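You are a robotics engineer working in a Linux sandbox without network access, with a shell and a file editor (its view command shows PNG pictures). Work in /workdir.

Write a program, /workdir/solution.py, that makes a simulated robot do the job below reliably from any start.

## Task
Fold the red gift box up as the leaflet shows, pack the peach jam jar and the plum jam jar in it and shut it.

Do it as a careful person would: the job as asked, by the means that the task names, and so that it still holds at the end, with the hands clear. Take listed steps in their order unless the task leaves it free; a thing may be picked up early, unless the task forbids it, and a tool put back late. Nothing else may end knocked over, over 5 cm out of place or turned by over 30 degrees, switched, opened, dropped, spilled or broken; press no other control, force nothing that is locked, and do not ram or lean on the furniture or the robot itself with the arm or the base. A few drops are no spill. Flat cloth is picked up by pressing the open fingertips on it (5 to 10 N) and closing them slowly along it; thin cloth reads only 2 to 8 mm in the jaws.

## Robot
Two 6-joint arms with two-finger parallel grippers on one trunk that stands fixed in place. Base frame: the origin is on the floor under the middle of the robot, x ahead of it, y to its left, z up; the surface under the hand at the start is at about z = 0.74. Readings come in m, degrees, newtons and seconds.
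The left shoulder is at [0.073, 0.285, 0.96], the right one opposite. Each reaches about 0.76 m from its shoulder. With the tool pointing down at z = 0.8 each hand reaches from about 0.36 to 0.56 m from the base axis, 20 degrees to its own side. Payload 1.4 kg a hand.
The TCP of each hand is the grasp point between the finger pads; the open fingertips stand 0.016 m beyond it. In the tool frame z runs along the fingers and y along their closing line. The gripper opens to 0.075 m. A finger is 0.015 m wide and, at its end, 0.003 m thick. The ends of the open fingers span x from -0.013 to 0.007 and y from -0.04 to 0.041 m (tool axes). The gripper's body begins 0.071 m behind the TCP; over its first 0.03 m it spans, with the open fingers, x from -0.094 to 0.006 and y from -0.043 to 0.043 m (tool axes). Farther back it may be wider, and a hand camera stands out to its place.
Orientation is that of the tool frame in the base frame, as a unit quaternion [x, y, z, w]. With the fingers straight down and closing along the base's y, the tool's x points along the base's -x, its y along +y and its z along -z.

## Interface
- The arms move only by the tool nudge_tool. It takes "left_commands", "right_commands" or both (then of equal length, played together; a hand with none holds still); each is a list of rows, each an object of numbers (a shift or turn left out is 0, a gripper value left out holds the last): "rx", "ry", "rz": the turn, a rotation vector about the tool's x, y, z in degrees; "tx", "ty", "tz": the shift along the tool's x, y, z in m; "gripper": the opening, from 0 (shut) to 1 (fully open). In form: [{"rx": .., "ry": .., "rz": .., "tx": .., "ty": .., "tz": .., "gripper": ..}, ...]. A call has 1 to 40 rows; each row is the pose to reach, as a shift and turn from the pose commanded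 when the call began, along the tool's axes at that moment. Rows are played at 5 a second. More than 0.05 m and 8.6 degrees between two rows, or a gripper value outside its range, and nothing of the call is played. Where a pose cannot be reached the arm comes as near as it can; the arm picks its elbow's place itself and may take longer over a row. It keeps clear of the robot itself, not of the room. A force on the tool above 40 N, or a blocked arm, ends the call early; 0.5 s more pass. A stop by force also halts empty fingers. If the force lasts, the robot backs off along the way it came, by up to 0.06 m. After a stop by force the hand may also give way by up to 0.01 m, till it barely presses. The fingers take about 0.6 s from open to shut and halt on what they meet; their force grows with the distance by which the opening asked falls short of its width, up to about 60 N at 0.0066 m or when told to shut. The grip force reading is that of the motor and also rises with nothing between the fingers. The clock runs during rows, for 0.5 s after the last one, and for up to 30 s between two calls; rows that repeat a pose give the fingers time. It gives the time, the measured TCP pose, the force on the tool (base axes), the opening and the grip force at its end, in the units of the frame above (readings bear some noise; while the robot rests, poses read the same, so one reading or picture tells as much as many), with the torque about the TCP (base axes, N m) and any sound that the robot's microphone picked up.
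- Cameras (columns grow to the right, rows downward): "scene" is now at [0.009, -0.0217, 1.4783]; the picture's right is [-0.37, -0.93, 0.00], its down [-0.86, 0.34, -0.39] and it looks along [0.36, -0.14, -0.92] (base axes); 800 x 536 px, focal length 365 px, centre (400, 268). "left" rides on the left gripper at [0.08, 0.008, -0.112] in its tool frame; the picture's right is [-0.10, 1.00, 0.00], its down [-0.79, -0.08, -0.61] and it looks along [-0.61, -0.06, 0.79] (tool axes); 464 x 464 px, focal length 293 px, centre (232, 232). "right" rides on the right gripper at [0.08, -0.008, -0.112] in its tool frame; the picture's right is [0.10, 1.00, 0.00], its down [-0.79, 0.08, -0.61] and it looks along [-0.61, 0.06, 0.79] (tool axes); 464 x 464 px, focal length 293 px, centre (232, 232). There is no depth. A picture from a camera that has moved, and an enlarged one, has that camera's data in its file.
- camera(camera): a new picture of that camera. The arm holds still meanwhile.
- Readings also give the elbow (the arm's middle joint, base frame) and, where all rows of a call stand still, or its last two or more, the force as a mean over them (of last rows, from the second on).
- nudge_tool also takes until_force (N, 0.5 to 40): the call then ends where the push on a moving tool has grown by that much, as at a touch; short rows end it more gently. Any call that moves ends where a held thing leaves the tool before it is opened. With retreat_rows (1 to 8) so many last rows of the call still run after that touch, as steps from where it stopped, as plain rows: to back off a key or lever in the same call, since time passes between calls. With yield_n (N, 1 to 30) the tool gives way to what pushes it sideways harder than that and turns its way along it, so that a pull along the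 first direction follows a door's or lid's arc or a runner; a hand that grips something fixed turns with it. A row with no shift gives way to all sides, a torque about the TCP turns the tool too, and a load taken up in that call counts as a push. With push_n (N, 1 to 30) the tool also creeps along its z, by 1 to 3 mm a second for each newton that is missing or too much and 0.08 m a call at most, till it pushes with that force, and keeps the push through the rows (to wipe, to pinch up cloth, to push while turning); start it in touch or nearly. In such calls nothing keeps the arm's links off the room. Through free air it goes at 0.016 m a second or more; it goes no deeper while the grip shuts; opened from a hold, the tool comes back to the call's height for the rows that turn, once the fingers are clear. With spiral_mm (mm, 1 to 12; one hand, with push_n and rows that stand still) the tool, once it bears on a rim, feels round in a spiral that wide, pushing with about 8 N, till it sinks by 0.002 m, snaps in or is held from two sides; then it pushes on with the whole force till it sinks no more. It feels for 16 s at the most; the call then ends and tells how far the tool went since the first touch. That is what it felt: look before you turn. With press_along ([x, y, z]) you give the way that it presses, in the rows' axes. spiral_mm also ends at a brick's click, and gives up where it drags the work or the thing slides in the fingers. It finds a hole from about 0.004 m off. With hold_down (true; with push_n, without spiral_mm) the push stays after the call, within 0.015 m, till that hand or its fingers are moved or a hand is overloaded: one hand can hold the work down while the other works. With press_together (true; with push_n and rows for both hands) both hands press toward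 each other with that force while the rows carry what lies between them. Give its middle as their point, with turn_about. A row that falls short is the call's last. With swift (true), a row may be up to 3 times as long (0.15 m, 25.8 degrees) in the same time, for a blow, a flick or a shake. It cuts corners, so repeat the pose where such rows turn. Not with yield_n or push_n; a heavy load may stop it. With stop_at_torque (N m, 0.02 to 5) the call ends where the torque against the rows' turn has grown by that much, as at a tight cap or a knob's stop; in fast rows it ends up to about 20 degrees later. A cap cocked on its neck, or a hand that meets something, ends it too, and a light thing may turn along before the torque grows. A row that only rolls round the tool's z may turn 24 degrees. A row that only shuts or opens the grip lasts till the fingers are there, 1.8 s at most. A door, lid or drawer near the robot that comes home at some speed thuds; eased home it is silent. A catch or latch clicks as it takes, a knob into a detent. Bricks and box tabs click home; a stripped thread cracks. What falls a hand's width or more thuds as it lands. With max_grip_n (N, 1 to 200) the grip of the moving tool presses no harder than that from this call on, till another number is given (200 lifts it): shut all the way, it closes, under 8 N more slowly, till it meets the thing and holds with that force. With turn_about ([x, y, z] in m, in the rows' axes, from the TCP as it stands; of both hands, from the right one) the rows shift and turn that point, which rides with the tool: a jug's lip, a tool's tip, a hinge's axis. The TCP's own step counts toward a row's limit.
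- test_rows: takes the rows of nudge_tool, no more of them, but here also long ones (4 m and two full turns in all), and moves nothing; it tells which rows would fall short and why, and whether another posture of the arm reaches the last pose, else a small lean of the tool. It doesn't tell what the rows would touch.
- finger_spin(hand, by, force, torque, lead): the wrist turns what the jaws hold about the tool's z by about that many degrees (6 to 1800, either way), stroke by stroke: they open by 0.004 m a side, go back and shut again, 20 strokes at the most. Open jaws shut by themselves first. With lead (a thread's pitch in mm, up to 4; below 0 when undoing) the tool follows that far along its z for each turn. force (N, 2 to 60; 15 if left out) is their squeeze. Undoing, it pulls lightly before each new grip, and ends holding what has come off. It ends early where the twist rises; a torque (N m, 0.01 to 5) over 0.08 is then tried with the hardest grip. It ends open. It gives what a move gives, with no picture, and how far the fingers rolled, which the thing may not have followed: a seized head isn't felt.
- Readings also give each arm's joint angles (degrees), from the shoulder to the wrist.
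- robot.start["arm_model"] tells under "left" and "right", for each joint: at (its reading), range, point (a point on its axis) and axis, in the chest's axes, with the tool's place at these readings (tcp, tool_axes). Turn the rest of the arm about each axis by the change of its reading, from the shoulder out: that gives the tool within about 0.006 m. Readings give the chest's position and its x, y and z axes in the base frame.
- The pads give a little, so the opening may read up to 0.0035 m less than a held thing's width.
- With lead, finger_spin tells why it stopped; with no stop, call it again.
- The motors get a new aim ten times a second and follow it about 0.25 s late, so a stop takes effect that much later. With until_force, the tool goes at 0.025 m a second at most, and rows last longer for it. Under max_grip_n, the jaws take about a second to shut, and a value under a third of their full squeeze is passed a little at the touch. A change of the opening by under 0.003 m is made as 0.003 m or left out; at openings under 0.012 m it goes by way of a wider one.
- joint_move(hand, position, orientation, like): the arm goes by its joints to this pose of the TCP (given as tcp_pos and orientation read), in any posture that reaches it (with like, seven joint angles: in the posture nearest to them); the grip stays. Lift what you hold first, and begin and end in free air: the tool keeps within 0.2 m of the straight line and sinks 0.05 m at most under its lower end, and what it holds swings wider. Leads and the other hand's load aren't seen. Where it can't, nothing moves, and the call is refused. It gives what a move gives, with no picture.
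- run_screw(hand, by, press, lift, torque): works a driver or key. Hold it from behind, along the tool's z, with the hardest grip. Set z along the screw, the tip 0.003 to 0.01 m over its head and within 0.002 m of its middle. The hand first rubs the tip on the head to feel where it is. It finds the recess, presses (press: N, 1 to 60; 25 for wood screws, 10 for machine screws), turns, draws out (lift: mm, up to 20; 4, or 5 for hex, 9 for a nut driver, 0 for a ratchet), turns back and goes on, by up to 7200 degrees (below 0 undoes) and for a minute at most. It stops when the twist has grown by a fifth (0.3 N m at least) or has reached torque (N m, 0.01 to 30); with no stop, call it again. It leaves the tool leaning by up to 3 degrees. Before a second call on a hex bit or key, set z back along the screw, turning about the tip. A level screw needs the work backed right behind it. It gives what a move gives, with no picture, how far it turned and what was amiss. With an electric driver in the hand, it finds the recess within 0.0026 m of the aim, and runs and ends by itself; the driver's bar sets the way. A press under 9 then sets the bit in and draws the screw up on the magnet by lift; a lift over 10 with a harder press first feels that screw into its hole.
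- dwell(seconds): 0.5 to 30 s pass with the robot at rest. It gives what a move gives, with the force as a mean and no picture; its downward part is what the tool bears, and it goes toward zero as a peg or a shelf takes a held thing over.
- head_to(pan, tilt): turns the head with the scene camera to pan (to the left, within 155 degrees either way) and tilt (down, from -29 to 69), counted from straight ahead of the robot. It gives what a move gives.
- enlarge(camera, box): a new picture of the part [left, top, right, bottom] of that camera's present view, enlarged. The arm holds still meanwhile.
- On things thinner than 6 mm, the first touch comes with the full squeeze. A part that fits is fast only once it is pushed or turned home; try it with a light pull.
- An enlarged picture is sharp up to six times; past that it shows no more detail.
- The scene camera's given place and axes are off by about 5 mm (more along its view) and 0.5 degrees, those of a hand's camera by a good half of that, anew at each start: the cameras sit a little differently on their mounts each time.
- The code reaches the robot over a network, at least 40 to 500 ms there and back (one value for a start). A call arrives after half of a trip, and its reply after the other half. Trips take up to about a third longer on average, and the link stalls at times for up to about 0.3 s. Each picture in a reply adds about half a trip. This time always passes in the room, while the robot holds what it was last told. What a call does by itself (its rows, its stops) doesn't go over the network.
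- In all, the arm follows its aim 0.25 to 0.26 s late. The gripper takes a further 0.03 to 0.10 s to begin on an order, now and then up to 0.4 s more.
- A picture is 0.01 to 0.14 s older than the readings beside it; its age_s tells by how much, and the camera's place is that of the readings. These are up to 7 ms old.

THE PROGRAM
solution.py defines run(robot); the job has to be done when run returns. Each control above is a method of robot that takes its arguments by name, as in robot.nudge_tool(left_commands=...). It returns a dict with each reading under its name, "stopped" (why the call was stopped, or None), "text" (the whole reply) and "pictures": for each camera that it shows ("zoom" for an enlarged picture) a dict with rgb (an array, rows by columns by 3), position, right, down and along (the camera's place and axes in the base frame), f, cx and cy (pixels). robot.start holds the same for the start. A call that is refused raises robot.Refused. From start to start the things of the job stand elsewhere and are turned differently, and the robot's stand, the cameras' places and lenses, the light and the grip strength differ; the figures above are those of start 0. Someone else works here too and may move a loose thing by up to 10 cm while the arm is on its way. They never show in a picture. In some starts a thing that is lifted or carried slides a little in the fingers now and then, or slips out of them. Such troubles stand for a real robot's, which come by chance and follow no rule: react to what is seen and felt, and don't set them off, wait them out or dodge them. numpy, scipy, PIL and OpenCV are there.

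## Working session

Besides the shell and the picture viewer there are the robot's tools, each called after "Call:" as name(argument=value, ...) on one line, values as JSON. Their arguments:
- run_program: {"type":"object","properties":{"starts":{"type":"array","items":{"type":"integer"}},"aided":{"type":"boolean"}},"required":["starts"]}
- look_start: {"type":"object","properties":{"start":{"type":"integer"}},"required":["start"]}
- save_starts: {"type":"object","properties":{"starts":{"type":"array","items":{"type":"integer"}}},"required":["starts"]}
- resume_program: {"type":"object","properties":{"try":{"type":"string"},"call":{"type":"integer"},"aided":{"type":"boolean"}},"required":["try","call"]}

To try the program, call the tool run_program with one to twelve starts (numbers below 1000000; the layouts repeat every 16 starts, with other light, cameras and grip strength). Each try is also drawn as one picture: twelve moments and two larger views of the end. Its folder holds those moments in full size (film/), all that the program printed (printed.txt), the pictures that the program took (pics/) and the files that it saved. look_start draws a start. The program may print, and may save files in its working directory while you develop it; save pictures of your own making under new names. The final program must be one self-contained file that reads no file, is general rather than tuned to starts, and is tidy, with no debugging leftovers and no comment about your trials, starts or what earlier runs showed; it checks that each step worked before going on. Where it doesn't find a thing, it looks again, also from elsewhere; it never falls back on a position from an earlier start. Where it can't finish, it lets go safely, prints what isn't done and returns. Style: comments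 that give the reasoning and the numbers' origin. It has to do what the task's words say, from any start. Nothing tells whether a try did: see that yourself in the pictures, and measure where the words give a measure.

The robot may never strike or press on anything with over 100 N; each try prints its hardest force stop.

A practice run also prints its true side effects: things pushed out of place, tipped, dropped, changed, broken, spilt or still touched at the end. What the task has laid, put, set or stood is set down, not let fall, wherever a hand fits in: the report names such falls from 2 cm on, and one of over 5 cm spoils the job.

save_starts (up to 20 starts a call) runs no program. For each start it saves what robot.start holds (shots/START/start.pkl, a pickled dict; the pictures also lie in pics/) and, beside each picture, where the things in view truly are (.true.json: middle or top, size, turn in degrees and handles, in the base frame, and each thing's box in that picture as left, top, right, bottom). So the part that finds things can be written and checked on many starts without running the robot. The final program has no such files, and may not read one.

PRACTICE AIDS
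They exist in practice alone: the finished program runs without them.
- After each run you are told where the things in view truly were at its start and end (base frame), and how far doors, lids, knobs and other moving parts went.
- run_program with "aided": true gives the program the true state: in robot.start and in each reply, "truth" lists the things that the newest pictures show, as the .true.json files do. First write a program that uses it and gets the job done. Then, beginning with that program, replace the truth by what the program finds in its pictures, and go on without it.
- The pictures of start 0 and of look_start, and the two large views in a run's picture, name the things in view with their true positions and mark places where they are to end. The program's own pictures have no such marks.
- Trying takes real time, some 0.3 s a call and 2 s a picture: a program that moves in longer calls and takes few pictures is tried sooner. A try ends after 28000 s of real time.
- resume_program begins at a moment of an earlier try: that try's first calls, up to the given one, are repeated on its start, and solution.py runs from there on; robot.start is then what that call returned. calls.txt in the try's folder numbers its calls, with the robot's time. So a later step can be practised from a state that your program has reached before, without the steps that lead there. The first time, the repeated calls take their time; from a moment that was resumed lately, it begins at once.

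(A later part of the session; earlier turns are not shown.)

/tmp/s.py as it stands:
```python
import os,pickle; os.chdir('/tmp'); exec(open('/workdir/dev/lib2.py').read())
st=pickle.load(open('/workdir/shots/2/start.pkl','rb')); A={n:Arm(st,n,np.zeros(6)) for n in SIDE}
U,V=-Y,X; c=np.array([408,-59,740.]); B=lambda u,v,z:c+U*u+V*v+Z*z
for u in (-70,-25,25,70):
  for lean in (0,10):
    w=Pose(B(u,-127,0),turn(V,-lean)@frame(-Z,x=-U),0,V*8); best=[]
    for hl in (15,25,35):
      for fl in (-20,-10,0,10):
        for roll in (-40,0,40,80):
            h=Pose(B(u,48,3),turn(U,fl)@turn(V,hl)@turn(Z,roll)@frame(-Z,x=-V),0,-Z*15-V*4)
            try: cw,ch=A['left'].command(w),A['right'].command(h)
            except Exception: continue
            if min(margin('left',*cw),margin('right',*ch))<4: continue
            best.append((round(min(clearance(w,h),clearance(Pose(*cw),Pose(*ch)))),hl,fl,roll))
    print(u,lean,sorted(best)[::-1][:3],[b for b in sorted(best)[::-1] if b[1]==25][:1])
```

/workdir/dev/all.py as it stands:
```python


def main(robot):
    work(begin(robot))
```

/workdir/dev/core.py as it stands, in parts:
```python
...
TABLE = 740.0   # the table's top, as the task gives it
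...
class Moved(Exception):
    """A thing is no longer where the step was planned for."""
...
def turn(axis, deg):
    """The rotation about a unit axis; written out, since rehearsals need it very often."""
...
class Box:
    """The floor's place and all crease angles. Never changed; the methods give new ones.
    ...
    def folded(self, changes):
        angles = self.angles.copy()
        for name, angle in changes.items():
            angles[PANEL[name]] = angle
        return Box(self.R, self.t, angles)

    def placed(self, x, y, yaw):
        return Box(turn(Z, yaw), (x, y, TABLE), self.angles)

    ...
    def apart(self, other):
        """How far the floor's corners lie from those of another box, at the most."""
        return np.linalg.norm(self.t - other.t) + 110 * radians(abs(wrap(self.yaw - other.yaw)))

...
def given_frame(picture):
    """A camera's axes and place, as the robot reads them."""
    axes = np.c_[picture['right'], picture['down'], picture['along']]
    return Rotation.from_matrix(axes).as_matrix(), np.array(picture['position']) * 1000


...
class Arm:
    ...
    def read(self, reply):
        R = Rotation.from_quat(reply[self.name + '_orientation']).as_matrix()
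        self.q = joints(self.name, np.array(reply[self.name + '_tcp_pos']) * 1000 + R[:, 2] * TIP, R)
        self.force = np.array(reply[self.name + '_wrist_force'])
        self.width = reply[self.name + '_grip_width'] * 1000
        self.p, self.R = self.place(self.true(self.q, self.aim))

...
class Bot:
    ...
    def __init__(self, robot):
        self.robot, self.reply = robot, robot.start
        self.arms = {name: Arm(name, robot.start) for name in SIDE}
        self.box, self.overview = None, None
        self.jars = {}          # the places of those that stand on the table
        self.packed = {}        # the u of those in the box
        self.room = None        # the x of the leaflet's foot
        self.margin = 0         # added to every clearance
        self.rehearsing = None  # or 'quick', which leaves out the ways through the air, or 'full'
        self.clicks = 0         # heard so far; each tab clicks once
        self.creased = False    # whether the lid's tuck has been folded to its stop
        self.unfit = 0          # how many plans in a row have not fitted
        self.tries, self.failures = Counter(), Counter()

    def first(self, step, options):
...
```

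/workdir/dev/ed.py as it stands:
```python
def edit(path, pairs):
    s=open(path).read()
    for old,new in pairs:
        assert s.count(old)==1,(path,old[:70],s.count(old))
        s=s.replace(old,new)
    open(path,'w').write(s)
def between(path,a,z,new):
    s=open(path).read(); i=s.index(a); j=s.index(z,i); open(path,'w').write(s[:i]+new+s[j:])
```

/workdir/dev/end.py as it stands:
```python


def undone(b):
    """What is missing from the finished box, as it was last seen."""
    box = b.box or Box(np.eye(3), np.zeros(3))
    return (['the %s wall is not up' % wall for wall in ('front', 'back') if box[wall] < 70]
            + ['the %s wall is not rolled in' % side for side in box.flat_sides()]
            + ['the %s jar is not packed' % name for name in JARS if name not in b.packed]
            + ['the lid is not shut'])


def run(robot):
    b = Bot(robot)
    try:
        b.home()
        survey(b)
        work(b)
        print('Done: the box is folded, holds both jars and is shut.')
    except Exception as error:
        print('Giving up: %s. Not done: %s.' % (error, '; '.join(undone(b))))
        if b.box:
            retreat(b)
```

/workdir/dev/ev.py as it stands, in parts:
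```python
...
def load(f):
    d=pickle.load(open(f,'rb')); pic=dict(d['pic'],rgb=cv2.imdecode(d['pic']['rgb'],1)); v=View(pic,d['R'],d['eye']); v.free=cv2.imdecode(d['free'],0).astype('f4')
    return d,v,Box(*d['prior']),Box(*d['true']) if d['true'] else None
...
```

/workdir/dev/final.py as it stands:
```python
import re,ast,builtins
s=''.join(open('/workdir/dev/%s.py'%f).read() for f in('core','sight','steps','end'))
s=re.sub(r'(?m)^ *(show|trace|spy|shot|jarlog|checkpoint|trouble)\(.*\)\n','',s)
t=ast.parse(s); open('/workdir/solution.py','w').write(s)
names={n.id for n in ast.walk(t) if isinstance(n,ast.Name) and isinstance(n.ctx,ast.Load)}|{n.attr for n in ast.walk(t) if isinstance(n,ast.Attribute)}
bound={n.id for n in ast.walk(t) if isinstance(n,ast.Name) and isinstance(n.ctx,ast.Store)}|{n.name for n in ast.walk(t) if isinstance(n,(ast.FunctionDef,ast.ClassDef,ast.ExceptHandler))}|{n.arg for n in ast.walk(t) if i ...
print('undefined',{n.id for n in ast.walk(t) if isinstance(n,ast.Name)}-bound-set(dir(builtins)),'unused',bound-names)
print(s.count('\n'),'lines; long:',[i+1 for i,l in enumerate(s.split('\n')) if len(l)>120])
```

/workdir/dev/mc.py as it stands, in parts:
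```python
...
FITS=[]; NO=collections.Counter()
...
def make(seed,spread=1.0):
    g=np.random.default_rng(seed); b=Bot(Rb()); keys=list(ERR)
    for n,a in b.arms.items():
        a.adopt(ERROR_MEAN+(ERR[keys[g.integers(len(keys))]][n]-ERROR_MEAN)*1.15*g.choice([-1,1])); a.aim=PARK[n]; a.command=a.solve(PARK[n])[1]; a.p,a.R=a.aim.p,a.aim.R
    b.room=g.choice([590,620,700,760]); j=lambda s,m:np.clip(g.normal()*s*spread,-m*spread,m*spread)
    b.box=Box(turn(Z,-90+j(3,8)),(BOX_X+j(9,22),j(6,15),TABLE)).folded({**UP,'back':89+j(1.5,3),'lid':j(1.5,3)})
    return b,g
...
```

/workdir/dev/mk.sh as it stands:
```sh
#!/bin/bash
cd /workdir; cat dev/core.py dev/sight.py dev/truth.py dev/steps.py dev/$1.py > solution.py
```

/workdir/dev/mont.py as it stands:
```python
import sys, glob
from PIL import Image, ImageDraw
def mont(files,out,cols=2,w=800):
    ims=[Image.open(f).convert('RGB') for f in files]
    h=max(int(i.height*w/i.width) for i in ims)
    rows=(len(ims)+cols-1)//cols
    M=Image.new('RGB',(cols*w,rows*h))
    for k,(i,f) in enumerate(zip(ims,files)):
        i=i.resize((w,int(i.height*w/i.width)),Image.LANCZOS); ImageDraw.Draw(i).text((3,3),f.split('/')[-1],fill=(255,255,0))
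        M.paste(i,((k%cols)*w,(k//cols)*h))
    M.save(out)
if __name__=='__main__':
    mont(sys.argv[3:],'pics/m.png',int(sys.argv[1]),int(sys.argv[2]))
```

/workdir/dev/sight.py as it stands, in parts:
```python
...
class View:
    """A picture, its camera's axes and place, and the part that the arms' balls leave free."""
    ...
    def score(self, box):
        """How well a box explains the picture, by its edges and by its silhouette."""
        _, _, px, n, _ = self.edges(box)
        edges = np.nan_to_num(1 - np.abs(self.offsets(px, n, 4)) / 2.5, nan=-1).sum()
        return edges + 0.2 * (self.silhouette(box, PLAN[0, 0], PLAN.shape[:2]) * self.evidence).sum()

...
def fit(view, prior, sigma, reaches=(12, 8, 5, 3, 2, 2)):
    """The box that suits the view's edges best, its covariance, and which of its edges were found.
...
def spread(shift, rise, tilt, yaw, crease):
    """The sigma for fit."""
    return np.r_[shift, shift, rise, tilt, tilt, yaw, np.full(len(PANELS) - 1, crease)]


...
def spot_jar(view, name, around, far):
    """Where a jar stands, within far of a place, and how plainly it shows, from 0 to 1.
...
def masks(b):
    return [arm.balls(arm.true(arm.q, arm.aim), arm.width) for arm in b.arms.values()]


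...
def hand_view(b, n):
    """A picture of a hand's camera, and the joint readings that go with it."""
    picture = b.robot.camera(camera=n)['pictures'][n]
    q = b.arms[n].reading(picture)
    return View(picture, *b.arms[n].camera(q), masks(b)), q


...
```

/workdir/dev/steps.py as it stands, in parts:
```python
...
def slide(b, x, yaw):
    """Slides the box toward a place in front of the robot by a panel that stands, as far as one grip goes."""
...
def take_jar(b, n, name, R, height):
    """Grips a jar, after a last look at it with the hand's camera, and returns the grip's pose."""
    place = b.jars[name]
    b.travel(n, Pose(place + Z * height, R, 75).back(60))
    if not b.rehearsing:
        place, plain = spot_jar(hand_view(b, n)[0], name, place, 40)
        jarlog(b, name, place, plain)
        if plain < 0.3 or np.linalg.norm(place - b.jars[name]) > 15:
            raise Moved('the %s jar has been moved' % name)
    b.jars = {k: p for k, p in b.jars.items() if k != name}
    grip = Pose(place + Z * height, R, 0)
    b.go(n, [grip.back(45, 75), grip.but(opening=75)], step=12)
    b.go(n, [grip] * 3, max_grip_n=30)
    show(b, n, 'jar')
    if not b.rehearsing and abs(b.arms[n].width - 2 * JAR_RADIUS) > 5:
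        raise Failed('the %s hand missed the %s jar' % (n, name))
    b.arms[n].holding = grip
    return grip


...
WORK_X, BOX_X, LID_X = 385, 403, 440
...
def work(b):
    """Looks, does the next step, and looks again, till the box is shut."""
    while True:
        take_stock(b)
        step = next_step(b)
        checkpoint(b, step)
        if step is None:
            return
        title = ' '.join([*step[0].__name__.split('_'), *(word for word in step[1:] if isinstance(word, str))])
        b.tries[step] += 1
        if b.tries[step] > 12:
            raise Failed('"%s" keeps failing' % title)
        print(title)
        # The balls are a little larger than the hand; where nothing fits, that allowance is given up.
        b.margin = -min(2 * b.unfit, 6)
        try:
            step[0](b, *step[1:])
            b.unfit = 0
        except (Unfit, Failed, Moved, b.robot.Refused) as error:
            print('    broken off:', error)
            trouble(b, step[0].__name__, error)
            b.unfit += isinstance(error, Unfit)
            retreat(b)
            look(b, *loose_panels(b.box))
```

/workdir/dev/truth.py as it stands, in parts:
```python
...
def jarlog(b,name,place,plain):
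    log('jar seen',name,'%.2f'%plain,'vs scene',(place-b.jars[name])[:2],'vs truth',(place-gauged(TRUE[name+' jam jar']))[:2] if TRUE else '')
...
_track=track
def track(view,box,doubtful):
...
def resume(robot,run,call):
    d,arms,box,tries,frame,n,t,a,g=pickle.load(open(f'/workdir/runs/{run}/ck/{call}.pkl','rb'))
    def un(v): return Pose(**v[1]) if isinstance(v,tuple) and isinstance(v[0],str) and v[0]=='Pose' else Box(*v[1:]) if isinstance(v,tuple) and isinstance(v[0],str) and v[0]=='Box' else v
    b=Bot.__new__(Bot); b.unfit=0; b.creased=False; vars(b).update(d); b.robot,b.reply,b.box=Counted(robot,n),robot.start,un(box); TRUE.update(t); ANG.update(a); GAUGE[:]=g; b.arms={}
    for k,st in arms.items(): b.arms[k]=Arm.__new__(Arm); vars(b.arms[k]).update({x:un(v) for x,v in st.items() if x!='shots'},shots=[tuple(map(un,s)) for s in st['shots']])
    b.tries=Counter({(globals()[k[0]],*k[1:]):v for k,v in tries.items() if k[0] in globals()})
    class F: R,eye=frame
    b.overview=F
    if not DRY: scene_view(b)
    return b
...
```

```bash
cd /workdir; L=""; J=""; for s in 401 402 403 404 406 407 408 410 413 414 415 400; do L="$L $(ls runs/074_start$s/pics/*zoom.png | tail -1)"; J="$J $(ls runs/074_start$s/pics/*zoom.png | tail -3 | head -1)"; done; python3 dev/mont.py 4 400 $J; cp pics/m.png pics/m_jars.png; python3 dev/mont.py 4 400 $L; ls runs/074_start400/pics | tail -32; grep -n "def confirm" -A32 dev/sight.py
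```

```text
259_zoom.json
259_zoom.png
264_zoom.json
264_zoom.png
265_scene.json
265_scene.png
267_zoom.json
267_zoom.png
272_zoom.json
272_zoom.png
273_scene.json
273_scene.png
275_zoom.json
275_zoom.png
280_zoom.json
280_zoom.png
281_scene.json
281_scene.png
283_zoom.json
283_zoom.png
288_zoom.json
288_zoom.png
289_scene.json
289_scene.png
291_zoom.json
291_zoom.png
296_zoom.json
296_zoom.png
297_zoom.json
297_zoom.png
298_scene.json
298_scene.png
334:def confirm(b):
335-    """Makes sure, just before the first touch, that nobody has moved the box meanwhile."""
336-    if not b.rehearsing:
337-        planned = b.box
338-        seen, share = track(close_up(b, planned), planned, ())
339-        if seen.apart(planned) > 7 and share > 0.4:
340-            b.box = seen
341-            raise Moved('the box has been moved')
342-
343-
344-def views(b):
345-    """Views of the table: from the head, from the hands at rest, then with each hand out of its place."""
346-    yield scene_view(b)
347-    for n in SIDE:
348-        yield hand_view(b, n)[0]
349-    for n, s in SIDE.items():
350-        b.first(b.travel, [(n, Pose((x, -260 * s, 1000), leaning(-X, -X, 8))) for x in (380, 330, 280)])
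351-        pair = scene_view(b), hand_view(b, n)[0]
352-        b.park(n)
353-        yield from pair
354-
355-
356-def find_jars(b, names):
357-    """Looks for the jars, from one place after another, till each of them has shown plainly."""
358-    for view in views(b):
359-        spots = {name: spot_jar(view, name, np.array([400, 0, TABLE]), 560) for name in names}
360-        b.jars = {**b.jars, **{name: place for name, (place, plain) in spots.items() if plain > 0.22}}
361-        names = [name for name in names if spots[name][1] <= 0.22]
362-        if not names:
363-            return
364-    raise Failed('the %s jar is not to be seen' % names[0])
365-
366-
```

View /workdir/pics/m.png

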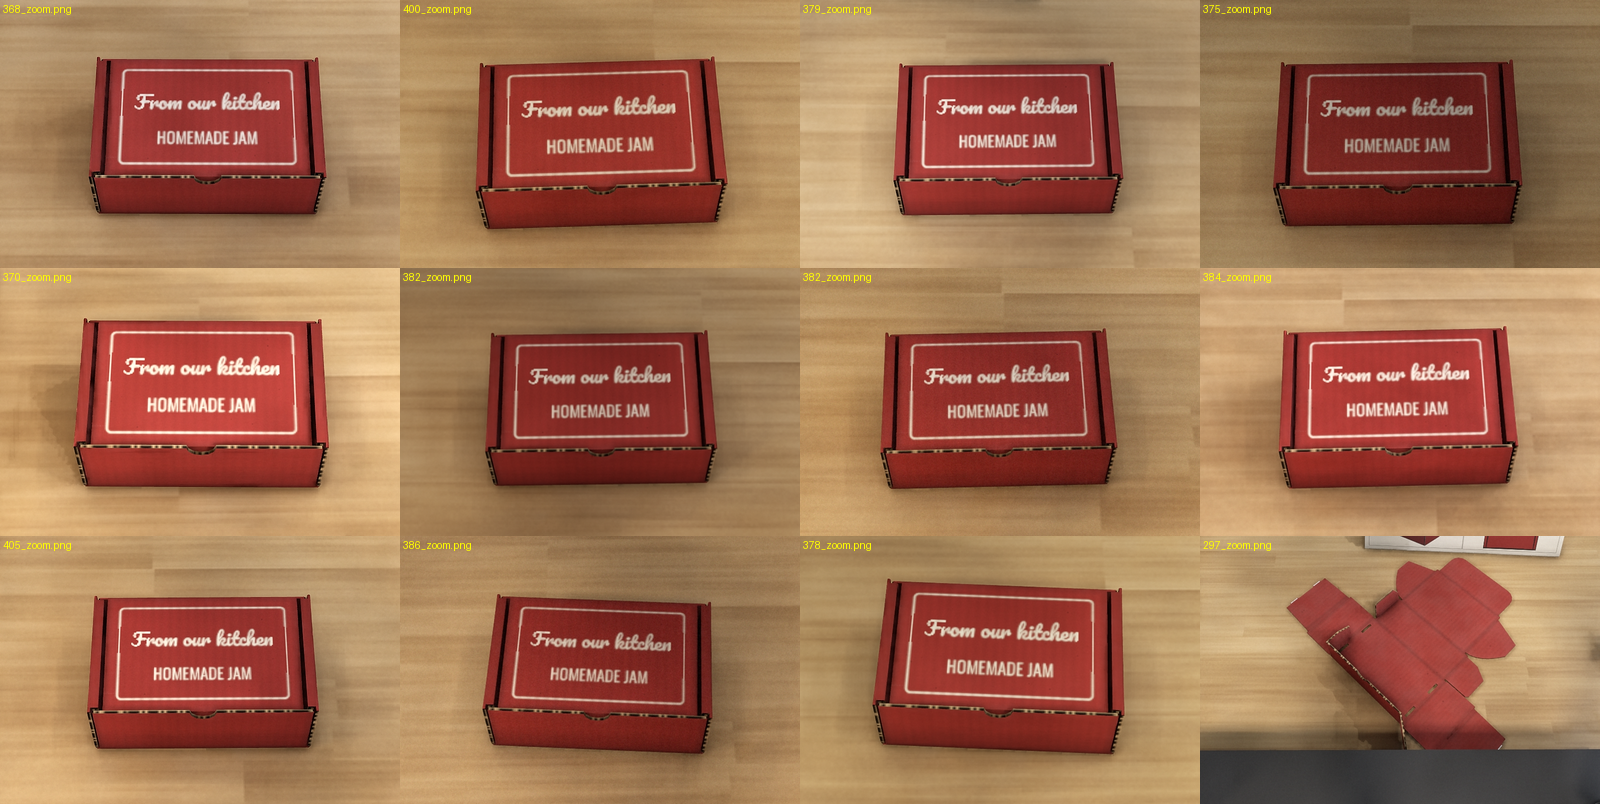

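View /workdir/pics/m_jars.png

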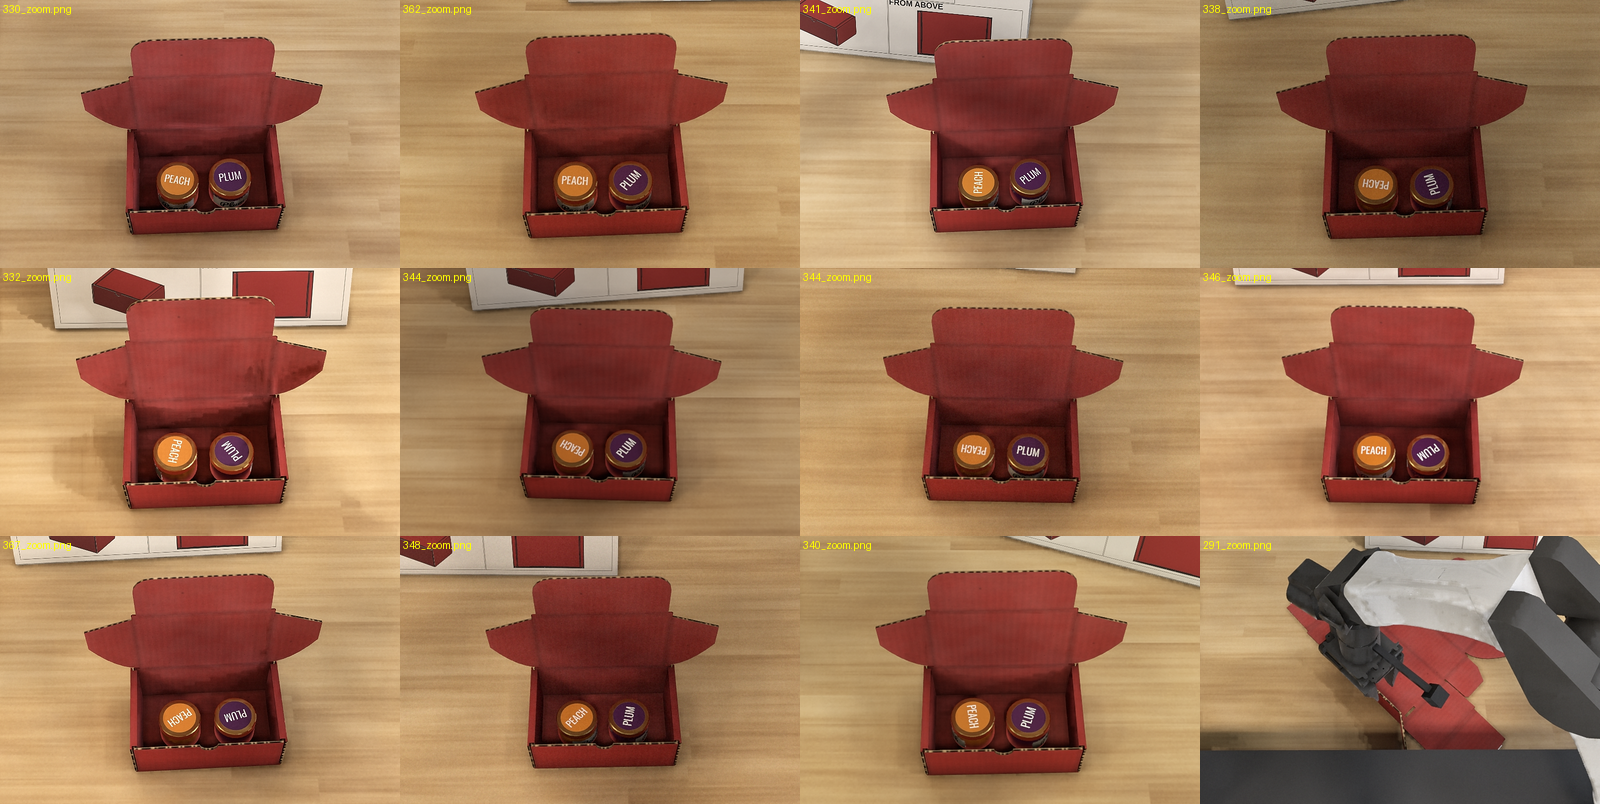

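```bash
cd /workdir; export OMP_NUM_THREADS=1; sed -n 1,333p dev/sight.py | sed -n 60,333p
```

```text
    def __init__(self, picture, R, eye, balls=()):
        self.R, self.eye = R, eye
        self.f, self.middle = picture['f'], np.array([picture['cx'], picture['cy']]) - 0.5
        self.rgb = cv2.GaussianBlur(np.array(picture['rgb'], np.float32), (0, 0), 0.7)
        self.free = np.pad(np.ones(np.subtract(self.rgb.shape[:2], 6), np.float32), 3)
        for middles, radii in balls:
            for px, z, c, radius in zip(*self.project(middles), middles, radii + 9):
                # A ball right beside the lens, like the camera's bracket, would give a far too large circle.
                if z > 2 * radius and np.abs(px).max() < 9999:
                    size = self.f * radius * np.linalg.norm(c - eye) / z ** 2
                    cv2.circle(self.free, (int(px[0]), int(px[1])), int(size), 0, -1)
        # The camera's colour cast is taken out by giving the table its usual colour.
        colours, seen = self.plan(self.rgb)
        r, g, b = colours[seen & (PLAN[..., 0] < 580) & (np.abs(PLAN[..., 1]) < 500)].T
        wood = (ratio(r, g) < 0.2) & (ratio(r, b) > 0.08) & (g > 70)
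        if wood.sum() > 100:
            self.rgb *= np.float32(WOOD / np.median(np.c_[r, g, b][wood] / g[wood, None], 0))
        self.red = ratio(self.rgb[..., 0], self.rgb[..., 1])

    def project(self, points):
        q = (points - self.eye) @ self.R
        return q[..., :2] / np.maximum(q[..., 2:], 1e-3) * self.f + self.middle, q[..., 2]

    def ray(self, px):
        return np.concatenate([(px - self.middle) / self.f, np.ones((*px.shape[:-1], 1))], -1) @ self.R.T

    def sample(self, image, px):
        px = np.clip(px, -9, 9999).astype(np.float32)
        return cv2.remap(image, px[..., 0], px[..., 1], cv2.INTER_LINEAR) if px.size else px[..., 0]

    def reach(self, box, points):
        """The share of the way to each point after which the line of sight meets the box."""
        R, t = box.frames()
        eye, ray = (self.eye - t[:, None]) @ R, (points - self.eye) @ R
        share = (CARD * (eye[..., 2] > CARD / 2) - eye[..., 2]) / (ray[..., 2] + 1e-9)
        inside = beyond(eye[..., :2] + share[..., None] * ray[..., :2]) < 0
        return np.where(inside & (share > 0), share, np.inf).min(0)

    def edges(self, box):
        """The places where the red should end: panel, point, pixel, direction away from the red, depth.

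        A cut edge that faces the camera is a brown stripe, which has such a place on either side.
        """
        R, t = (a[EDGE_PANEL] for a in box.frames())
        p, along, out = ((R @ a[..., None])[..., 0] for a in (EDGE_POINT, EDGE_ALONG, EDGE_OUT))
        sight = self.eye - p - t
        sight /= np.linalg.norm(sight, axis=1)[:, None]
        facing = (sight * R[..., 2]).sum(1)
        near = R[..., 2] * np.sign(facing)[:, None] * CARD / 2
        p = p + t + near
        px, z = self.project(p)
        stripe = (EDGE_KIND == CUT) & ((sight * out).sum(1) * CARD * self.f > 1.2 * z)
        painted = (EDGE_KIND == PRINT) & (facing < -0.3)
        n = (self.project(p + along)[0] - px)[:, ::-1] * (1, -1)
        away = self.project(p + out - near * stripe[:, None])[0] - px
        n *= (np.sign((away * n).sum(1)) / (np.linalg.norm(n, axis=1) + 1e-9))[:, None]
        ok = (z > 40) & (p[:, 0] > NEAREST) & (self.sample(self.free, px[None])[0] > 0.9)
        ok &= stripe | painted | (EDGE_KIND != PRINT) & (np.abs(facing) > 0.1)
        ok[ok] = self.reach(box, (p - out)[ok]) > 1 - 2 / z[ok]
        outline = ok & ~stripe & ~painted
        ok[outline] = ~self.covered(box, (px + n * 3)[outline])
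        twice = ok & stripe
        panel, p = np.r_[EDGE_PANEL[ok], EDGE_PANEL[twice]], np.r_[p[ok], (p - 2 * near)[twice]]
        n, (px, z) = np.r_[n[ok], -n[twice]], self.project(p)
        ok = np.r_[stripe[ok], stripe[twice]]
        ok[ok] = ~self.covered(box, (px - n * 2)[ok])
        return panel[~ok], p[~ok], px[~ok], n[~ok], z[~ok]

    def covered(self, box, px):
        return np.isfinite(self.reach(box, self.eye + self.ray(px)))

    def offsets(self, px, n, reach):
        """How far along each direction the red ends, at the nearest such place; nan where it doesn't."""
        k = np.arange(-reach - 2, reach + 3)
        line, aside = px[:, None] + n[:, None] * k[:, None], n[:, None, ::-1] * (2, -2)
        red = sum(self.sample(self.red, line + aside * i) for i in (-1, 0, 1)) / 3
        drop = red[:, :-2] - red[:, 2:]
        before, peak, after = drop[:, :-2], drop[:, 1:-1], drop[:, 2:]
        found = (peak >= before) & (peak > after) & (peak > 0.05) & (red[:, :-4] > RED)
        place = k[2:-2] + np.clip((before - after) / np.minimum(before - 2 * peak + after, -1e-6), -1, 1) / 2
        place = np.where(found, place + 0.25, np.inf)   # the brighter wood eats into the red
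        best = np.take_along_axis(place, np.abs(place).argmin(1)[:, None], 1)[:, 0]
        return np.where(np.isfinite(best), best, np.nan)

    def plan(self, image):
        """An image of this view laid onto the table, and where that is seen at a steep angle."""
        px, z = self.project(PLAN)
        steep = np.linalg.norm(PLAN - self.eye, axis=2) < 2.6 * (self.eye[2] - TABLE)
        return self.sample(image, px), (self.sample(self.free, px) > 0.9) & (z > 40) & steep & (PLAN[..., 0] > NEAREST)

    def silhouette(self, box, corner, shape):
        """The box as it shows in a top view of this size, whose first cell lies at corner."""
        image = np.zeros(shape, np.float32)
        corners = box.corners()
        shadow = self.eye + (corners - self.eye) * ((TABLE - self.eye[2]) / (corners[:, 2:] - self.eye[2]))
        cells = np.round((shadow - corner)[:, 1::-1] / CELL * 16).astype(np.int32)
        for part in np.split(cells, np.cumsum([len(o) for o in OUTLINE])[:-1]):
            cv2.fillConvexPoly(image, part, 1, shift=4)
        return image

    @cached_property
    def evidence(self):
        """The top view's cells: 1 where they show red, -1 where not, 0 where they are hidden."""
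        red, seen = self.plan(self.red)
        return (np.clip((red - RED) / 0.08, -1, 1) * seen).astype(np.float32)

    def score(self, box):
        """How well a box explains the picture, by its edges and by its silhouette."""
        _, _, px, n, _ = self.edges(box)
        edges = np.nan_to_num(1 - np.abs(self.offsets(px, n, 4)) / 2.5, nan=-1).sum()
        return edges + 0.2 * (self.silhouette(box, PLAN[0, 0], PLAN.shape[:2]) * self.evidence).sum()

    def sweep(self, box, name, angles):
        """The box with the best of these angles at one crease; of equally good ones the nearest."""
        return max((box.folded({name: a}) for a in angles),
                   key=lambda trial: self.score(trial) - 0.1 * abs(trial[name] - box[name]))

    def search(self, box, far, yaws):
        """The box shifted by up to far and turned so that its silhouette covers the most red."""
        best = -np.inf, box
        for yaw in yaws:
            trial = box.placed(*box.t[:2], box.yaw + yaw)
            score = cv2.filter2D(self.evidence, -1, self.silhouette(trial, box.t - 90 * CELL, (181, 181)),
                                 borderType=cv2.BORDER_CONSTANT)
            away = np.linalg.norm((PLAN - box.t)[..., :2], axis=2) / far
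            score = np.where(away < 1, score - 30 * (away ** 2 + (yaw / max(yaws)) ** 2), -np.inf)
            if score.max() > best[0]:
                best = score.max(), trial.placed(*PLAN.reshape(-1, 3)[score.argmax(), :2], trial.yaw)
        return best[1]


def fit(view, prior, sigma, reaches=(12, 8, 5, 3, 2, 2)):
    """The box that suits the view's edges best, its covariance, and which of its edges were found.

    sigma is how far it may lie from the prior: shift, turn and crease angles.
    """
    box, x, stiff = prior, np.zeros(len(sigma)), np.diag(1 / np.square(sigma))
    for reach in reaches:
        R, t = box.frames()
        axes, hinges = (R @ AXIS[..., None])[..., 0], (R @ HINGE[..., None])[..., 0] + t
        panel, p, px, n, z = view.edges(box)
        d = view.offsets(px, n, reach)
        pull = (np.c_[n * view.f, ((view.middle - px) * n).sum(1)] / z[:, None]) @ view.R.T
        bend = (np.cross(p[:, None] - hinges, pull[:, None]) * axes).sum(2) * CARRIES[:, panel].T
        J = np.c_[pull, np.radians(np.cross(p - box.t, pull)), np.radians(bend[:, 1:])]
        noise = max(0.8, reach / 3)
        weight = np.nan_to_num(1 / (noise ** 2 + d ** 2) / (1 + (d / noise / 3) ** 2)) / 4
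        covariance = np.linalg.inv(stiff + J.T @ (J * weight[:, None]))
        x = x + covariance @ (J.T @ (weight * np.nan_to_num(d)) - stiff @ x)
        box = Box(spin(x[3:6]) @ prior.R, prior.t + x[:3], prior.angles + np.r_[0, x[6:]])
    return box, covariance, np.abs(d) < 1.5


def spread(shift, rise, tilt, yaw, crease):
    """The sigma for fit."""
    return np.r_[shift, shift, rise, tilt, tilt, yaw, np.full(len(PANELS) - 1, crease)]


def track(view, box, doubtful):
    """The box as a view shows it, starting from what was expected, and the share of its edges found.

    The doubtful creases may have any angle; the others are near the expected ones.
    """
    lying = spread(8, 0.2, 0.2, 3, 3)
    far = 130   # somebody may have moved it by 100 mm
    guesses = [box]
    if 'floor' in doubtful:   # with the back wall up by less than 35 degrees the lid outweighs the floor
        guesses += [box.folded({'floor': a * (a < 35), 'back': a}) for a in range(0, 49, 6)]
    elif 'lid' in doubtful:   # where the lid and the tuck come to rest when they are let go too early
        guesses += [box.folded({'lid': a, 'tuck': k}) for a in (27, 50) for k in (0, 58)]
    box = max((fit(view, view.search(guess, far, range(-30, 31, 3)), lying)[0] for guess in guesses), key=view.score)
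    if 'lid' in doubtful:   # the tuck rides on the lid, so either one can hide a wrong angle of the other
        box = max((view.sweep(box.folded({'tuck': a}), 'lid', range(-5, 96, 4)) for a in (0, 55, 90)), key=view.score)
    for name in doubtful:
        if name != 'floor':
            box = view.sweep(box, name, np.arange(-50 if 'ear' in name else -5, 106, 2.5))
    box, _, found = fit(view, box, lying, (8, 5, 3, 2, 2))
    return box.placed(*box.t[:2], box.yaw), found.sum() / (len(found) + 10)


def spot_jar(view, name, around, far):
    """Where a jar stands, within far of a place, and how plainly it shows, from 0 to 1.

    Each lid has a round label, 41 mm wide, orange or purple, inside a gold rim. The jar's side has
    much the same colour, but only on the near side of the lid.
    """
    cell = 1 + far // 150
    k = np.arange(-far - 50, far + 51, cell)
    grid = np.dstack([*np.meshgrid(k, k, indexing='ij'), np.full((len(k), len(k)), JAR_HEIGHT)]) + around
    px, z = view.project(grid)
    r, g, b = view.sample(view.rgb, px).transpose(2, 0, 1)
    red, yellow = ratio(r, g), ratio(g, b)
    if name == 'peach':
        label = np.minimum((red - 0.13) / 0.08, (yellow - 0.16) / 0.12)
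    else:
        label = np.minimum(red / 0.1, -yellow / 0.12)
    label = np.float32(np.clip(label, 0, 1) * (view.sample(view.free, px) > 0.9) * (z > 40))
    offset = np.mgrid[-(48 // cell):48 // cell + 1, -(48 // cell):48 // cell + 1] * cell
    radius, best = np.hypot(*offset), around
    for _ in range(2):
        behind = np.tensordot(level(best - view.eye)[:2], offset, 1) > radius / 2
        disc, rim = radius < 20.5, (radius > 21.5) & (radius < np.where(behind, 44, 26))
        score = cv2.filter2D(label, -1, disc / disc.sum() - rim / rim.sum(), borderType=cv2.BORDER_CONSTANT)
        best = grid.reshape(-1, 3)[score.argmax()] - Z * JAR_HEIGHT
    return best, score.max()


def leaflet_x(view):
    """The least x of the leaflet. Wood, card and jars are warm in colour; the leaflet is not."""
    warm, seen = view.plan(ratio(view.rgb[..., 0], view.rgb[..., 2]))
    x, y = PLAN[..., 0], np.abs(PLAN[..., 1])
    wood = np.median(warm[seen & (np.abs(x - 420) < 120) & (y < 480) & (view.evidence < 0)])
    pale = cv2.morphologyEx(np.uint8(seen & (warm < 0.62 * wood)), cv2.MORPH_OPEN, np.ones((3, 22)))
    return x[(pale > 0) & (x > 450) & (y < 380)].min(initial=800)


# ---------------------------------------------------------------- looking

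def masks(b):
    return [arm.balls(arm.true(arm.q, arm.aim), arm.width) for arm in b.arms.values()]


def scene_view(b):
    """A picture of the whole table. The head stays put, so the camera's corrected place holds on."""
    picture = b.robot.camera(camera='scene')['pictures']['scene']
    frame = (b.overview.R, b.overview.eye) if b.overview else given_frame(picture)
    b.overview = View(picture, *frame, masks(b))
    return b.overview


def close_up(b, box):
    """An enlarged picture of the box and a hand's width around it."""
    px = b.overview.project(box.corners())[0]
    size = b.overview.red.shape[::-1]
    corners = np.clip([px.min(0) - 18, px.max(0) + 18], 0, size).astype(int)
    picture = b.robot.enlarge(camera='scene', box=corners.ravel().tolist())['pictures']['zoom']
    return View(picture, b.overview.R, b.overview.eye, masks(b))


def hand_view(b, n):
    """A picture of a hand's camera, and the joint readings that go with it."""
    picture = b.robot.camera(camera=n)['pictures'][n]
    q = b.arms[n].reading(picture)
    return View(picture, *b.arms[n].camera(q), masks(b)), q


def loose_panels(box):
    """The panels that can still move; the side walls lock the floor, the other walls and the ears."""
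    return list(PANEL) if box.flat_sides() else ['lid', 'tuck', 'left wing', 'right wing']


def look(b, *doubtful):
    """Measures the box. If it fits the picture badly, every crease is doubted and it is sought anew.

    A model that is right finds 60 to 95 % of its edges; the others lie red on red.
    """
    if b.rehearsing:
        return
    results, box = [], b.box
    for _ in range(3):
        expected = box
        box, share = track(close_up(b, expected), expected, doubtful)
        results.append((share, box))
        if share >= 0.55 and box.apart(expected) < 30:
            b.box = box
            return
        if share < 0.55:
            doubtful = loose_panels(expected)
        if share < 0.3:
            box = scene_view(b).search(expected, 600, range(-60, 61, 6))
    b.box = max(results, key=lambda result: result[0])[1]
```

```bash
cd /workdir; export OMP_NUM_THREADS=1; cat runs/074_start400/pics/291_zoom.json | head -c 700; echo; cat > /tmp/fa.py <<'E'
import json,glob,numpy as np
from PIL import Image
exec(compile(''.join(open('/workdir/dev/%s.py'%f).read() for f in('core','sight')),'all','exec'))
np.set_printoptions(precision=1,suppress=True)
def view(f,mask):
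    j=json.load(open(f[:-3]+'json')); j['rgb']=np.array(Image.open(f).convert('RGB'))
    v=View(j,*given_frame(j))
    if mask:
        c=j['rgb'].astype(float); grey=np.uint8((c[...,0]-c[...,2])<0.12*c[...,0]+6)
        grey=cv2.dilate(cv2.morphologyEx(grey,cv2.MORPH_OPEN,np.ones((5,5))),cv2.getStructuringElement(cv2.MORPH_ELLIPSE,(mask,mask)))
        v.free*=1-grey
    return v
P='/workdir/runs/074_start400/pics/'
box=Box(turn(Z,-135),(335,-10,TABLE)).folded({'front':88,'left front ear':88,'right front ear':-34,'left back ear':93})
box,sh=track(view(P+'297_zoom.png',0),box,['left back ear','left front ear','right front ear']); print(box.t,box.yaw,sh,box.angles)
for f in('291','283','275'):
  for m in(21,51,81,111):
    v=view(P+f+'_zoom.png',m); seen,share=track(v,box,())
    still,_,found=fit(v,box,spread(8,.2,.2,3,3),(8,5,3,2,2))
    print(f,m,'seen %.0f share %.2f score %.0f | still %.1f share %.2f score %.0f n %d'%(seen.apart(box),share,v.score(seen),still.apart(box),found.sum()/(len(found)+10),v.score(still),len(found)))
E
python3 /tmp/fa.py
```

```text
{"position": [0.0225, 0.0001, 1.4866], "right": [0.0013, -1.0, 0.0], "down": [-0.8652, -0.0011, -0.5015], "along": [0.5015, 0.0007, -0.8652], "f": 856.8, "cx": 371.7, "cy": 144.0, "age_s": 0.029}
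[324.8  -2.1 740. ] -134.86093829784812 0.949748743718593 [  0.   88.1  -0.5   0.5  -1.1  86.5  87.9  -0.9   1.6   1.7  -0.1 -40.1
  -0.3  -0.6   0.8   0.5  -1.3]
291 21 seen 0 share 0.81 score 417 | still 0.5 share 0.85 score 420 n 121
291 51 seen 0 share 0.81 score 258 | still 0.3 share 0.82 score 259 n 86
291 81 seen 2 share 0.78 score 129 | still 1.8 share 0.78 score 129 n 49
291 111 seen 2 share 0.66 score 33 | still 1.1 share 0.64 score 31 n 18
283 21 seen 1 share 0.79 score 426 | still 0.6 share 0.82 score 430 n 124
283 51 seen 0 share 0.79 score 270 | still 0.3 share 0.81 score 270 n 91
283 81 seen 2 share 0.80 score 146 | still 2.0 share 0.80 score 144 n 56
283 111 seen 2 share 0.69 score 42 | still 2.1 share 0.69 score 42 n 25
275 21 seen 1 share 0.81 score 427 | still 0.7 share 0.81 score 431 n 127
275 51 seen 0 share 0.81 score 268 | still 0.3 share 0.81 score 269 n 91
275 81 seen 2 share 0.77 score 134 | still 1.9 share 0.77 score 134 n 51
275 111 seen 1 share 0.67 score 33 | still 1.3 share 0.67 score 34 n 20
```

```bash
cd /workdir; export OMP_NUM_THREADS=1; cat > /tmp/fb.py <<'E'
import json,sys; sys.argv=['x']
from PIL import Image
exec(open('/workdir/dev/mc.py').read().split("if __name__")[0])
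P='/workdir/runs/074_start400/pics/'
def view(f,balls=()):
    j=json.load(open(P+f+'_zoom.json')); j['rgb']=np.array(Image.open(P+f+'_zoom.png').convert('RGB'))
    return View(j,*given_frame(j),balls)
box=Box(turn(Z,-135),(335,-10,TABLE)).folded({'front':88,'left front ear':88,'right front ear':-34,'left back ear':93})
box,sh=_track(view('297'),box,['left back ear','left front ear','right front ear'])
class Done(Exception): pass
def confirm(b):
    if b.rehearsing: return
    for a in b.arms.values(): a.q=a.command
    v=view('291',masks(b)); seen,share=_track(v,box,())
    still,_,found=fit(v,box,spread(8,.2,.2,3,3),(8,5,3,2,2))
    print(FITS[-1:],'seen %.0f share %.2f score %.0f | still %.1f share %.2f score %.0f n %d'%(seen.apart(box),share,v.score(seen),still.apart(box),found.sum()/(len(found)+10),v.score(still),len(found)))
    OUT.append(np.uint8(np.clip(v.rgb*(0.45+0.55*v.free[...,None]),0,255))); raise Done
OUT=[]
for seed in range(6):
    b,g=make(seed); b.room=590; b.box=box
    try: slide(b,WORK_X,-45)
    except Done: pass
Image.fromarray(np.vstack([np.hstack(OUT[:2]),np.hstack(OUT[2:4])])).resize((1100,740)).save('/workdir/pics/m.png')
E
python3 /tmp/fb.py
```

```text
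[('stroke', [1, 'front', 45, -100, 'right', -1, 0])] seen 54 share 0.34 score 85 | still 1.8 share 0.68 score 101 n 68
[('stroke', [1, 'front', 45, -100, 'right', -1, 0])] seen 31 share 0.45 score 112 | still 0.2 share 0.74 score 142 n 78
[('stroke', [1, 'front', 45, -100, 'right', -1, 0])] seen 54 share 0.35 score 97 | still 0.7 share 0.70 score 118 n 76
[('stroke', [1, 'front', 45, -100, 'right', -1, 0])] seen 31 share 0.45 score 111 | still 0.2 share 0.74 score 141 n 78
[('stroke', [1, 'front', 45, -100, 'right', -1, 0])] seen 37 share 0.39 score 102 | still 0.2 share 0.71 score 130 n 82
[('stroke', [1, 'front', 45, -100, 'right', -1, 0])] seen 31 share 0.43 score 108 | still 0.2 share 0.73 score 139 n 79
```

View /workdir/pics/m.png

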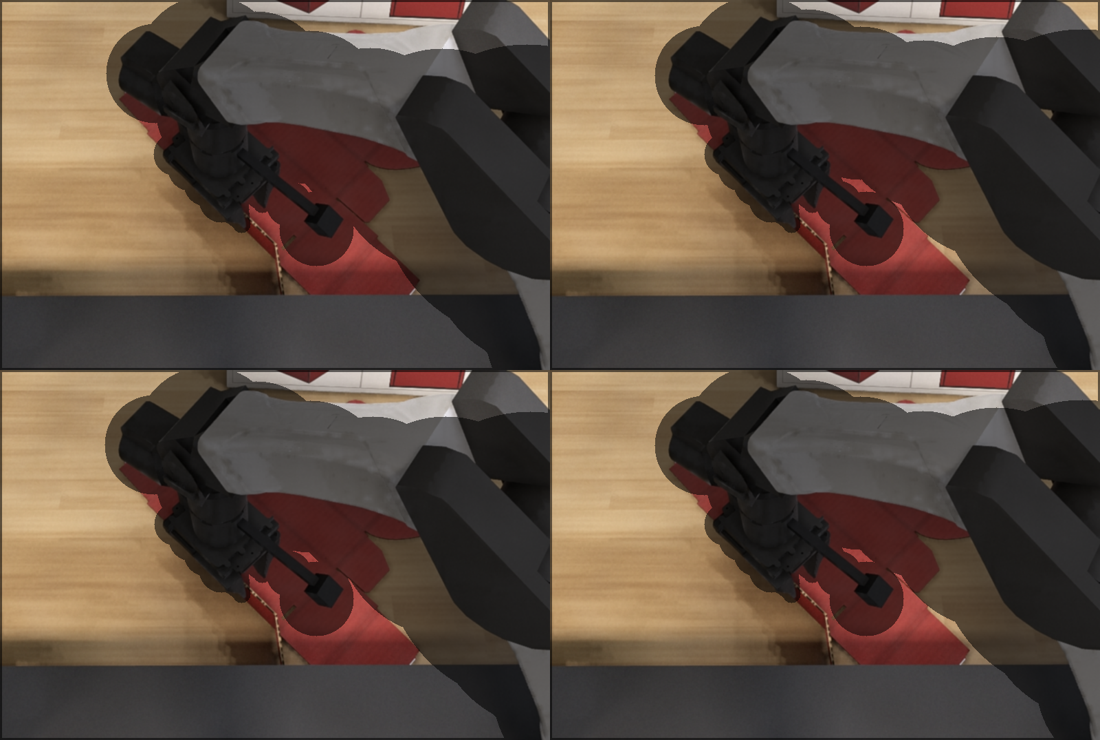

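```bash
cd /workdir; export OMP_NUM_THREADS=1; python3 - <<'E'
import sys; sys.path.insert(0,'dev')
from ed import *
edit('dev/sight.py',[('''def confirm(b):
    """Makes sure, just before the first touch, that nobody has moved the box meanwhile."""
    if not b.rehearsing:
        planned = b.box
        seen, share = track(close_up(b, planned), planned, ())
        if seen.apart(planned) > 7 and share > 0.4:
            b.box = seen
            raise Moved('the box has been moved')
''','''def false_alarms(b, place):
    """How often a thing was thought to have left this place, where a clear look then found it again."""
    return sum(np.linalg.norm(place - earlier) < 5 for earlier in b.alarms)


def confirm(b):
    """Makes sure, just before the first touch, that nobody has moved the box meanwhile.

    The arm may hide most of it, so a new place counts only if it explains the picture better.
    """
    if b.rehearsing:
        return
    planned, view = b.box, close_up(b, b.box)
    seen, share = track(view, planned, ())
    if seen.apart(planned) > 7 * 3 ** false_alarms(b, planned.t) and share > 0.4:
        unmoved = fit(view, planned, spread(1, 0.2, 0.2, 0.5, 3), (3, 2, 2))[0]
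        if unmoved.apart(planned) > 4 or view.score(seen) > view.score(unmoved):
            b.alarms.append(planned.t)
            b.box = seen
            raise Moved('the box has been moved')
''')])
edit('dev/steps.py',[('''        place, plain = spot_jar(hand_view(b, n)[0], name, place, 40)
        jarlog(b, name, place, plain)
        if plain < 0.3 or np.linalg.norm(place - b.jars[name]) > 15:
            raise Moved('the %s jar has been moved' % name)
''','''        seen, plain = spot_jar(hand_view(b, n)[0], name, place, 40)
        jarlog(b, name, seen, plain)
        if (plain < 0.3 or np.linalg.norm(seen - place) > 15) and false_alarms(b, place) < 2:
            b.alarms.append(place)
            raise Moved('the %s jar has been moved' % name)
        place = seen if plain > 0.3 else place
'''),
("            b.unfit = 0\n","            b.unfit, b.alarms = 0, []\n")])
edit('dev/core.py',[("        self.unfit = 0          # how many plans in a row have not fitted\n","        self.unfit = 0          # how many plans in a row have not fitted\n        self.alarms = []        # the places that things seemed to have left, since a step last worked\n")])
edit('dev/truth.py',[("b.creased=False;","b.creased=False; b.alarms=[];")])
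E
cat > /tmp/fc.py <<'E'
import glob,pickle,time,collections,numpy as np
exec(compile(''.join(open('/workdir/dev/%s.py'%f).read() for f in('core','sight')),'all','exec'))
g=np.random.default_rng(0); res=collections.Counter(); t0=time.time()
fs=sorted(glob.glob('/workdir/runs/06[0-6]*/data/look*.pkl')); g.shuffle(fs)
class B: rehearsing=None
for f in fs:
    d=pickle.load(open(f,'rb'))
    if d['caller']!='confirm': continue
    pic=dict(d['pic'],rgb=cv2.imdecode(d['pic']['rgb'],1)); v=View(pic,d['R'],d['eye']); v.free=np.float32(cv2.imdecode(d['free'],0))
    close_up=lambda b,box:v; prior=Box(*d['prior']); real=d['true'] and Box(*d['true']).apart(prior)
    for shift in (0,g.choice([11,20,45,90])):
        a=g.uniform(0,6.3); p=prior.placed(prior.t[0]+shift*np.cos(a),prior.t[1]+shift*np.sin(a),prior.yaw)
        seen,share=track(v,p,()); old=seen.apart(p)>7 and share>0.4
        b=B(); b.box=p; b.alarms=[]
        try: confirm(b); new=False
        except Moved: new=True
        res['real' if real and real>7 and not shift else shift,'old',bool(old),'new',new]+=1
    if time.time()-t0>100: break
for k in sorted(res,key=str): print(k,res[k])
E
python3 /tmp/fc.py
python3 - <<'E'
s=open('/tmp/fb.py').read()
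s=s.replace("def confirm(b):\n","_s=open('/workdir/dev/sight.py').read(); exec(_s[_s.index('def confirm'):_s.index('def views')].replace('def confirm','def real_confirm').replace('track(','_track('))\ndef confirm(b):\n    global close_up\n").replace("    OUT.append(","    close_up=lambda b,box:v; real_confirm(b); print('   no alarm')\n    OUT.append(")
open('/tmp/fb2.py','w').write(s)
E
python3 /tmp/fb2.py | grep -c "no alarm"
```

```text
(0, 'old', False, 'new', False) 116
(np.int64(11), 'old', True, 'new', True) 31
(np.int64(20), 'old', True, 'new', True) 28
(np.int64(45), 'old', True, 'new', True) 23
(np.int64(90), 'old', False, 'new', False) 1
(np.int64(90), 'old', True, 'new', True) 33
6
```

```bash
cd /workdir; export OMP_NUM_THREADS=1; dev/mk.sh all; Q=1 timeout 200 python3 dev/dry.py 0 | tail -4; python3 dev/final.py; mkdir -p dev/old/v4; cp dev/core.py dev/steps.py dev/sight.py dev/end.py dev/old/v4/; cp solution.py dev/old/final_v4.py; diff dev/old/final_v3.py solution.py
```

```text
FIT tuck_in ['.', 'left', 15, 1, 26] 
-- done [440.   0.] -88 front=89 back=88 lid=90 tuck=90 LFE=91 LBE=93 LO=90 LT=81 LI=99 LW=172 RFE=91 RBE=93 RO=90 RT=81 RI=99 RW=172

rows 2650 calls 242 sim~ 747.8 cpu 24
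undefined set() unused {None, '_', '__getitem__', 'run', '__init__'}
1958 lines; long: []
497a498
>         self.alarms = []        # the places that things seemed to have left, since a step last worked
1010a1012,1016
> def false_alarms(b, place):
>     """How often a thing was thought to have left this place, where a clear look then found it again."""
>     return sum(np.linalg.norm(place - earlier) < 5 for earlier in b.alarms)
> 
> 
1012,1016c1018,1029
<     """Makes sure, just before the first touch, that nobody has moved the box meanwhile."""
<     if not b.rehearsing:
<         planned = b.box
<         seen, share = track(close_up(b, planned), planned, ())
<         if seen.apart(planned) > 7 and share > 0.4:
---
>     """Makes sure, just before the first touch, that nobody has moved the box meanwhile.
> 
>     The arm may hide most of it, so a new place counts only if it explains the picture better.
>     """
>     if b.rehearsing:
>         return
>     planned, view = b.box, close_up(b, b.box)
>     seen, share = track(view, planned, ())
>     if seen.apart(planned) > 7 * 3 ** false_alarms(b, planned.t) and share > 0.4:
>         unmoved = fit(view, planned, spread(1, 0.2, 0.2, 0.5, 3), (3, 2, 2))[0]
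>         if unmoved.apart(planned) > 4 or view.score(seen) > view.score(unmoved):
>             b.alarms.append(planned.t)
1341,1342c1354,1356
<         place, plain = spot_jar(hand_view(b, n)[0], name, place, 40)
<         if plain < 0.3 or np.linalg.norm(place - b.jars[name]) > 15:
---
>         seen, plain = spot_jar(hand_view(b, n)[0], name, place, 40)
>         if (plain < 0.3 or np.linalg.norm(seen - place) > 15) and false_alarms(b, place) < 2:
>             b.alarms.append(place)
1343a1358
>         place = seen if plain > 0.3 else place
1916c1931
<             b.unfit = 0
---
>             b.unfit, b.alarms = 0, []
```

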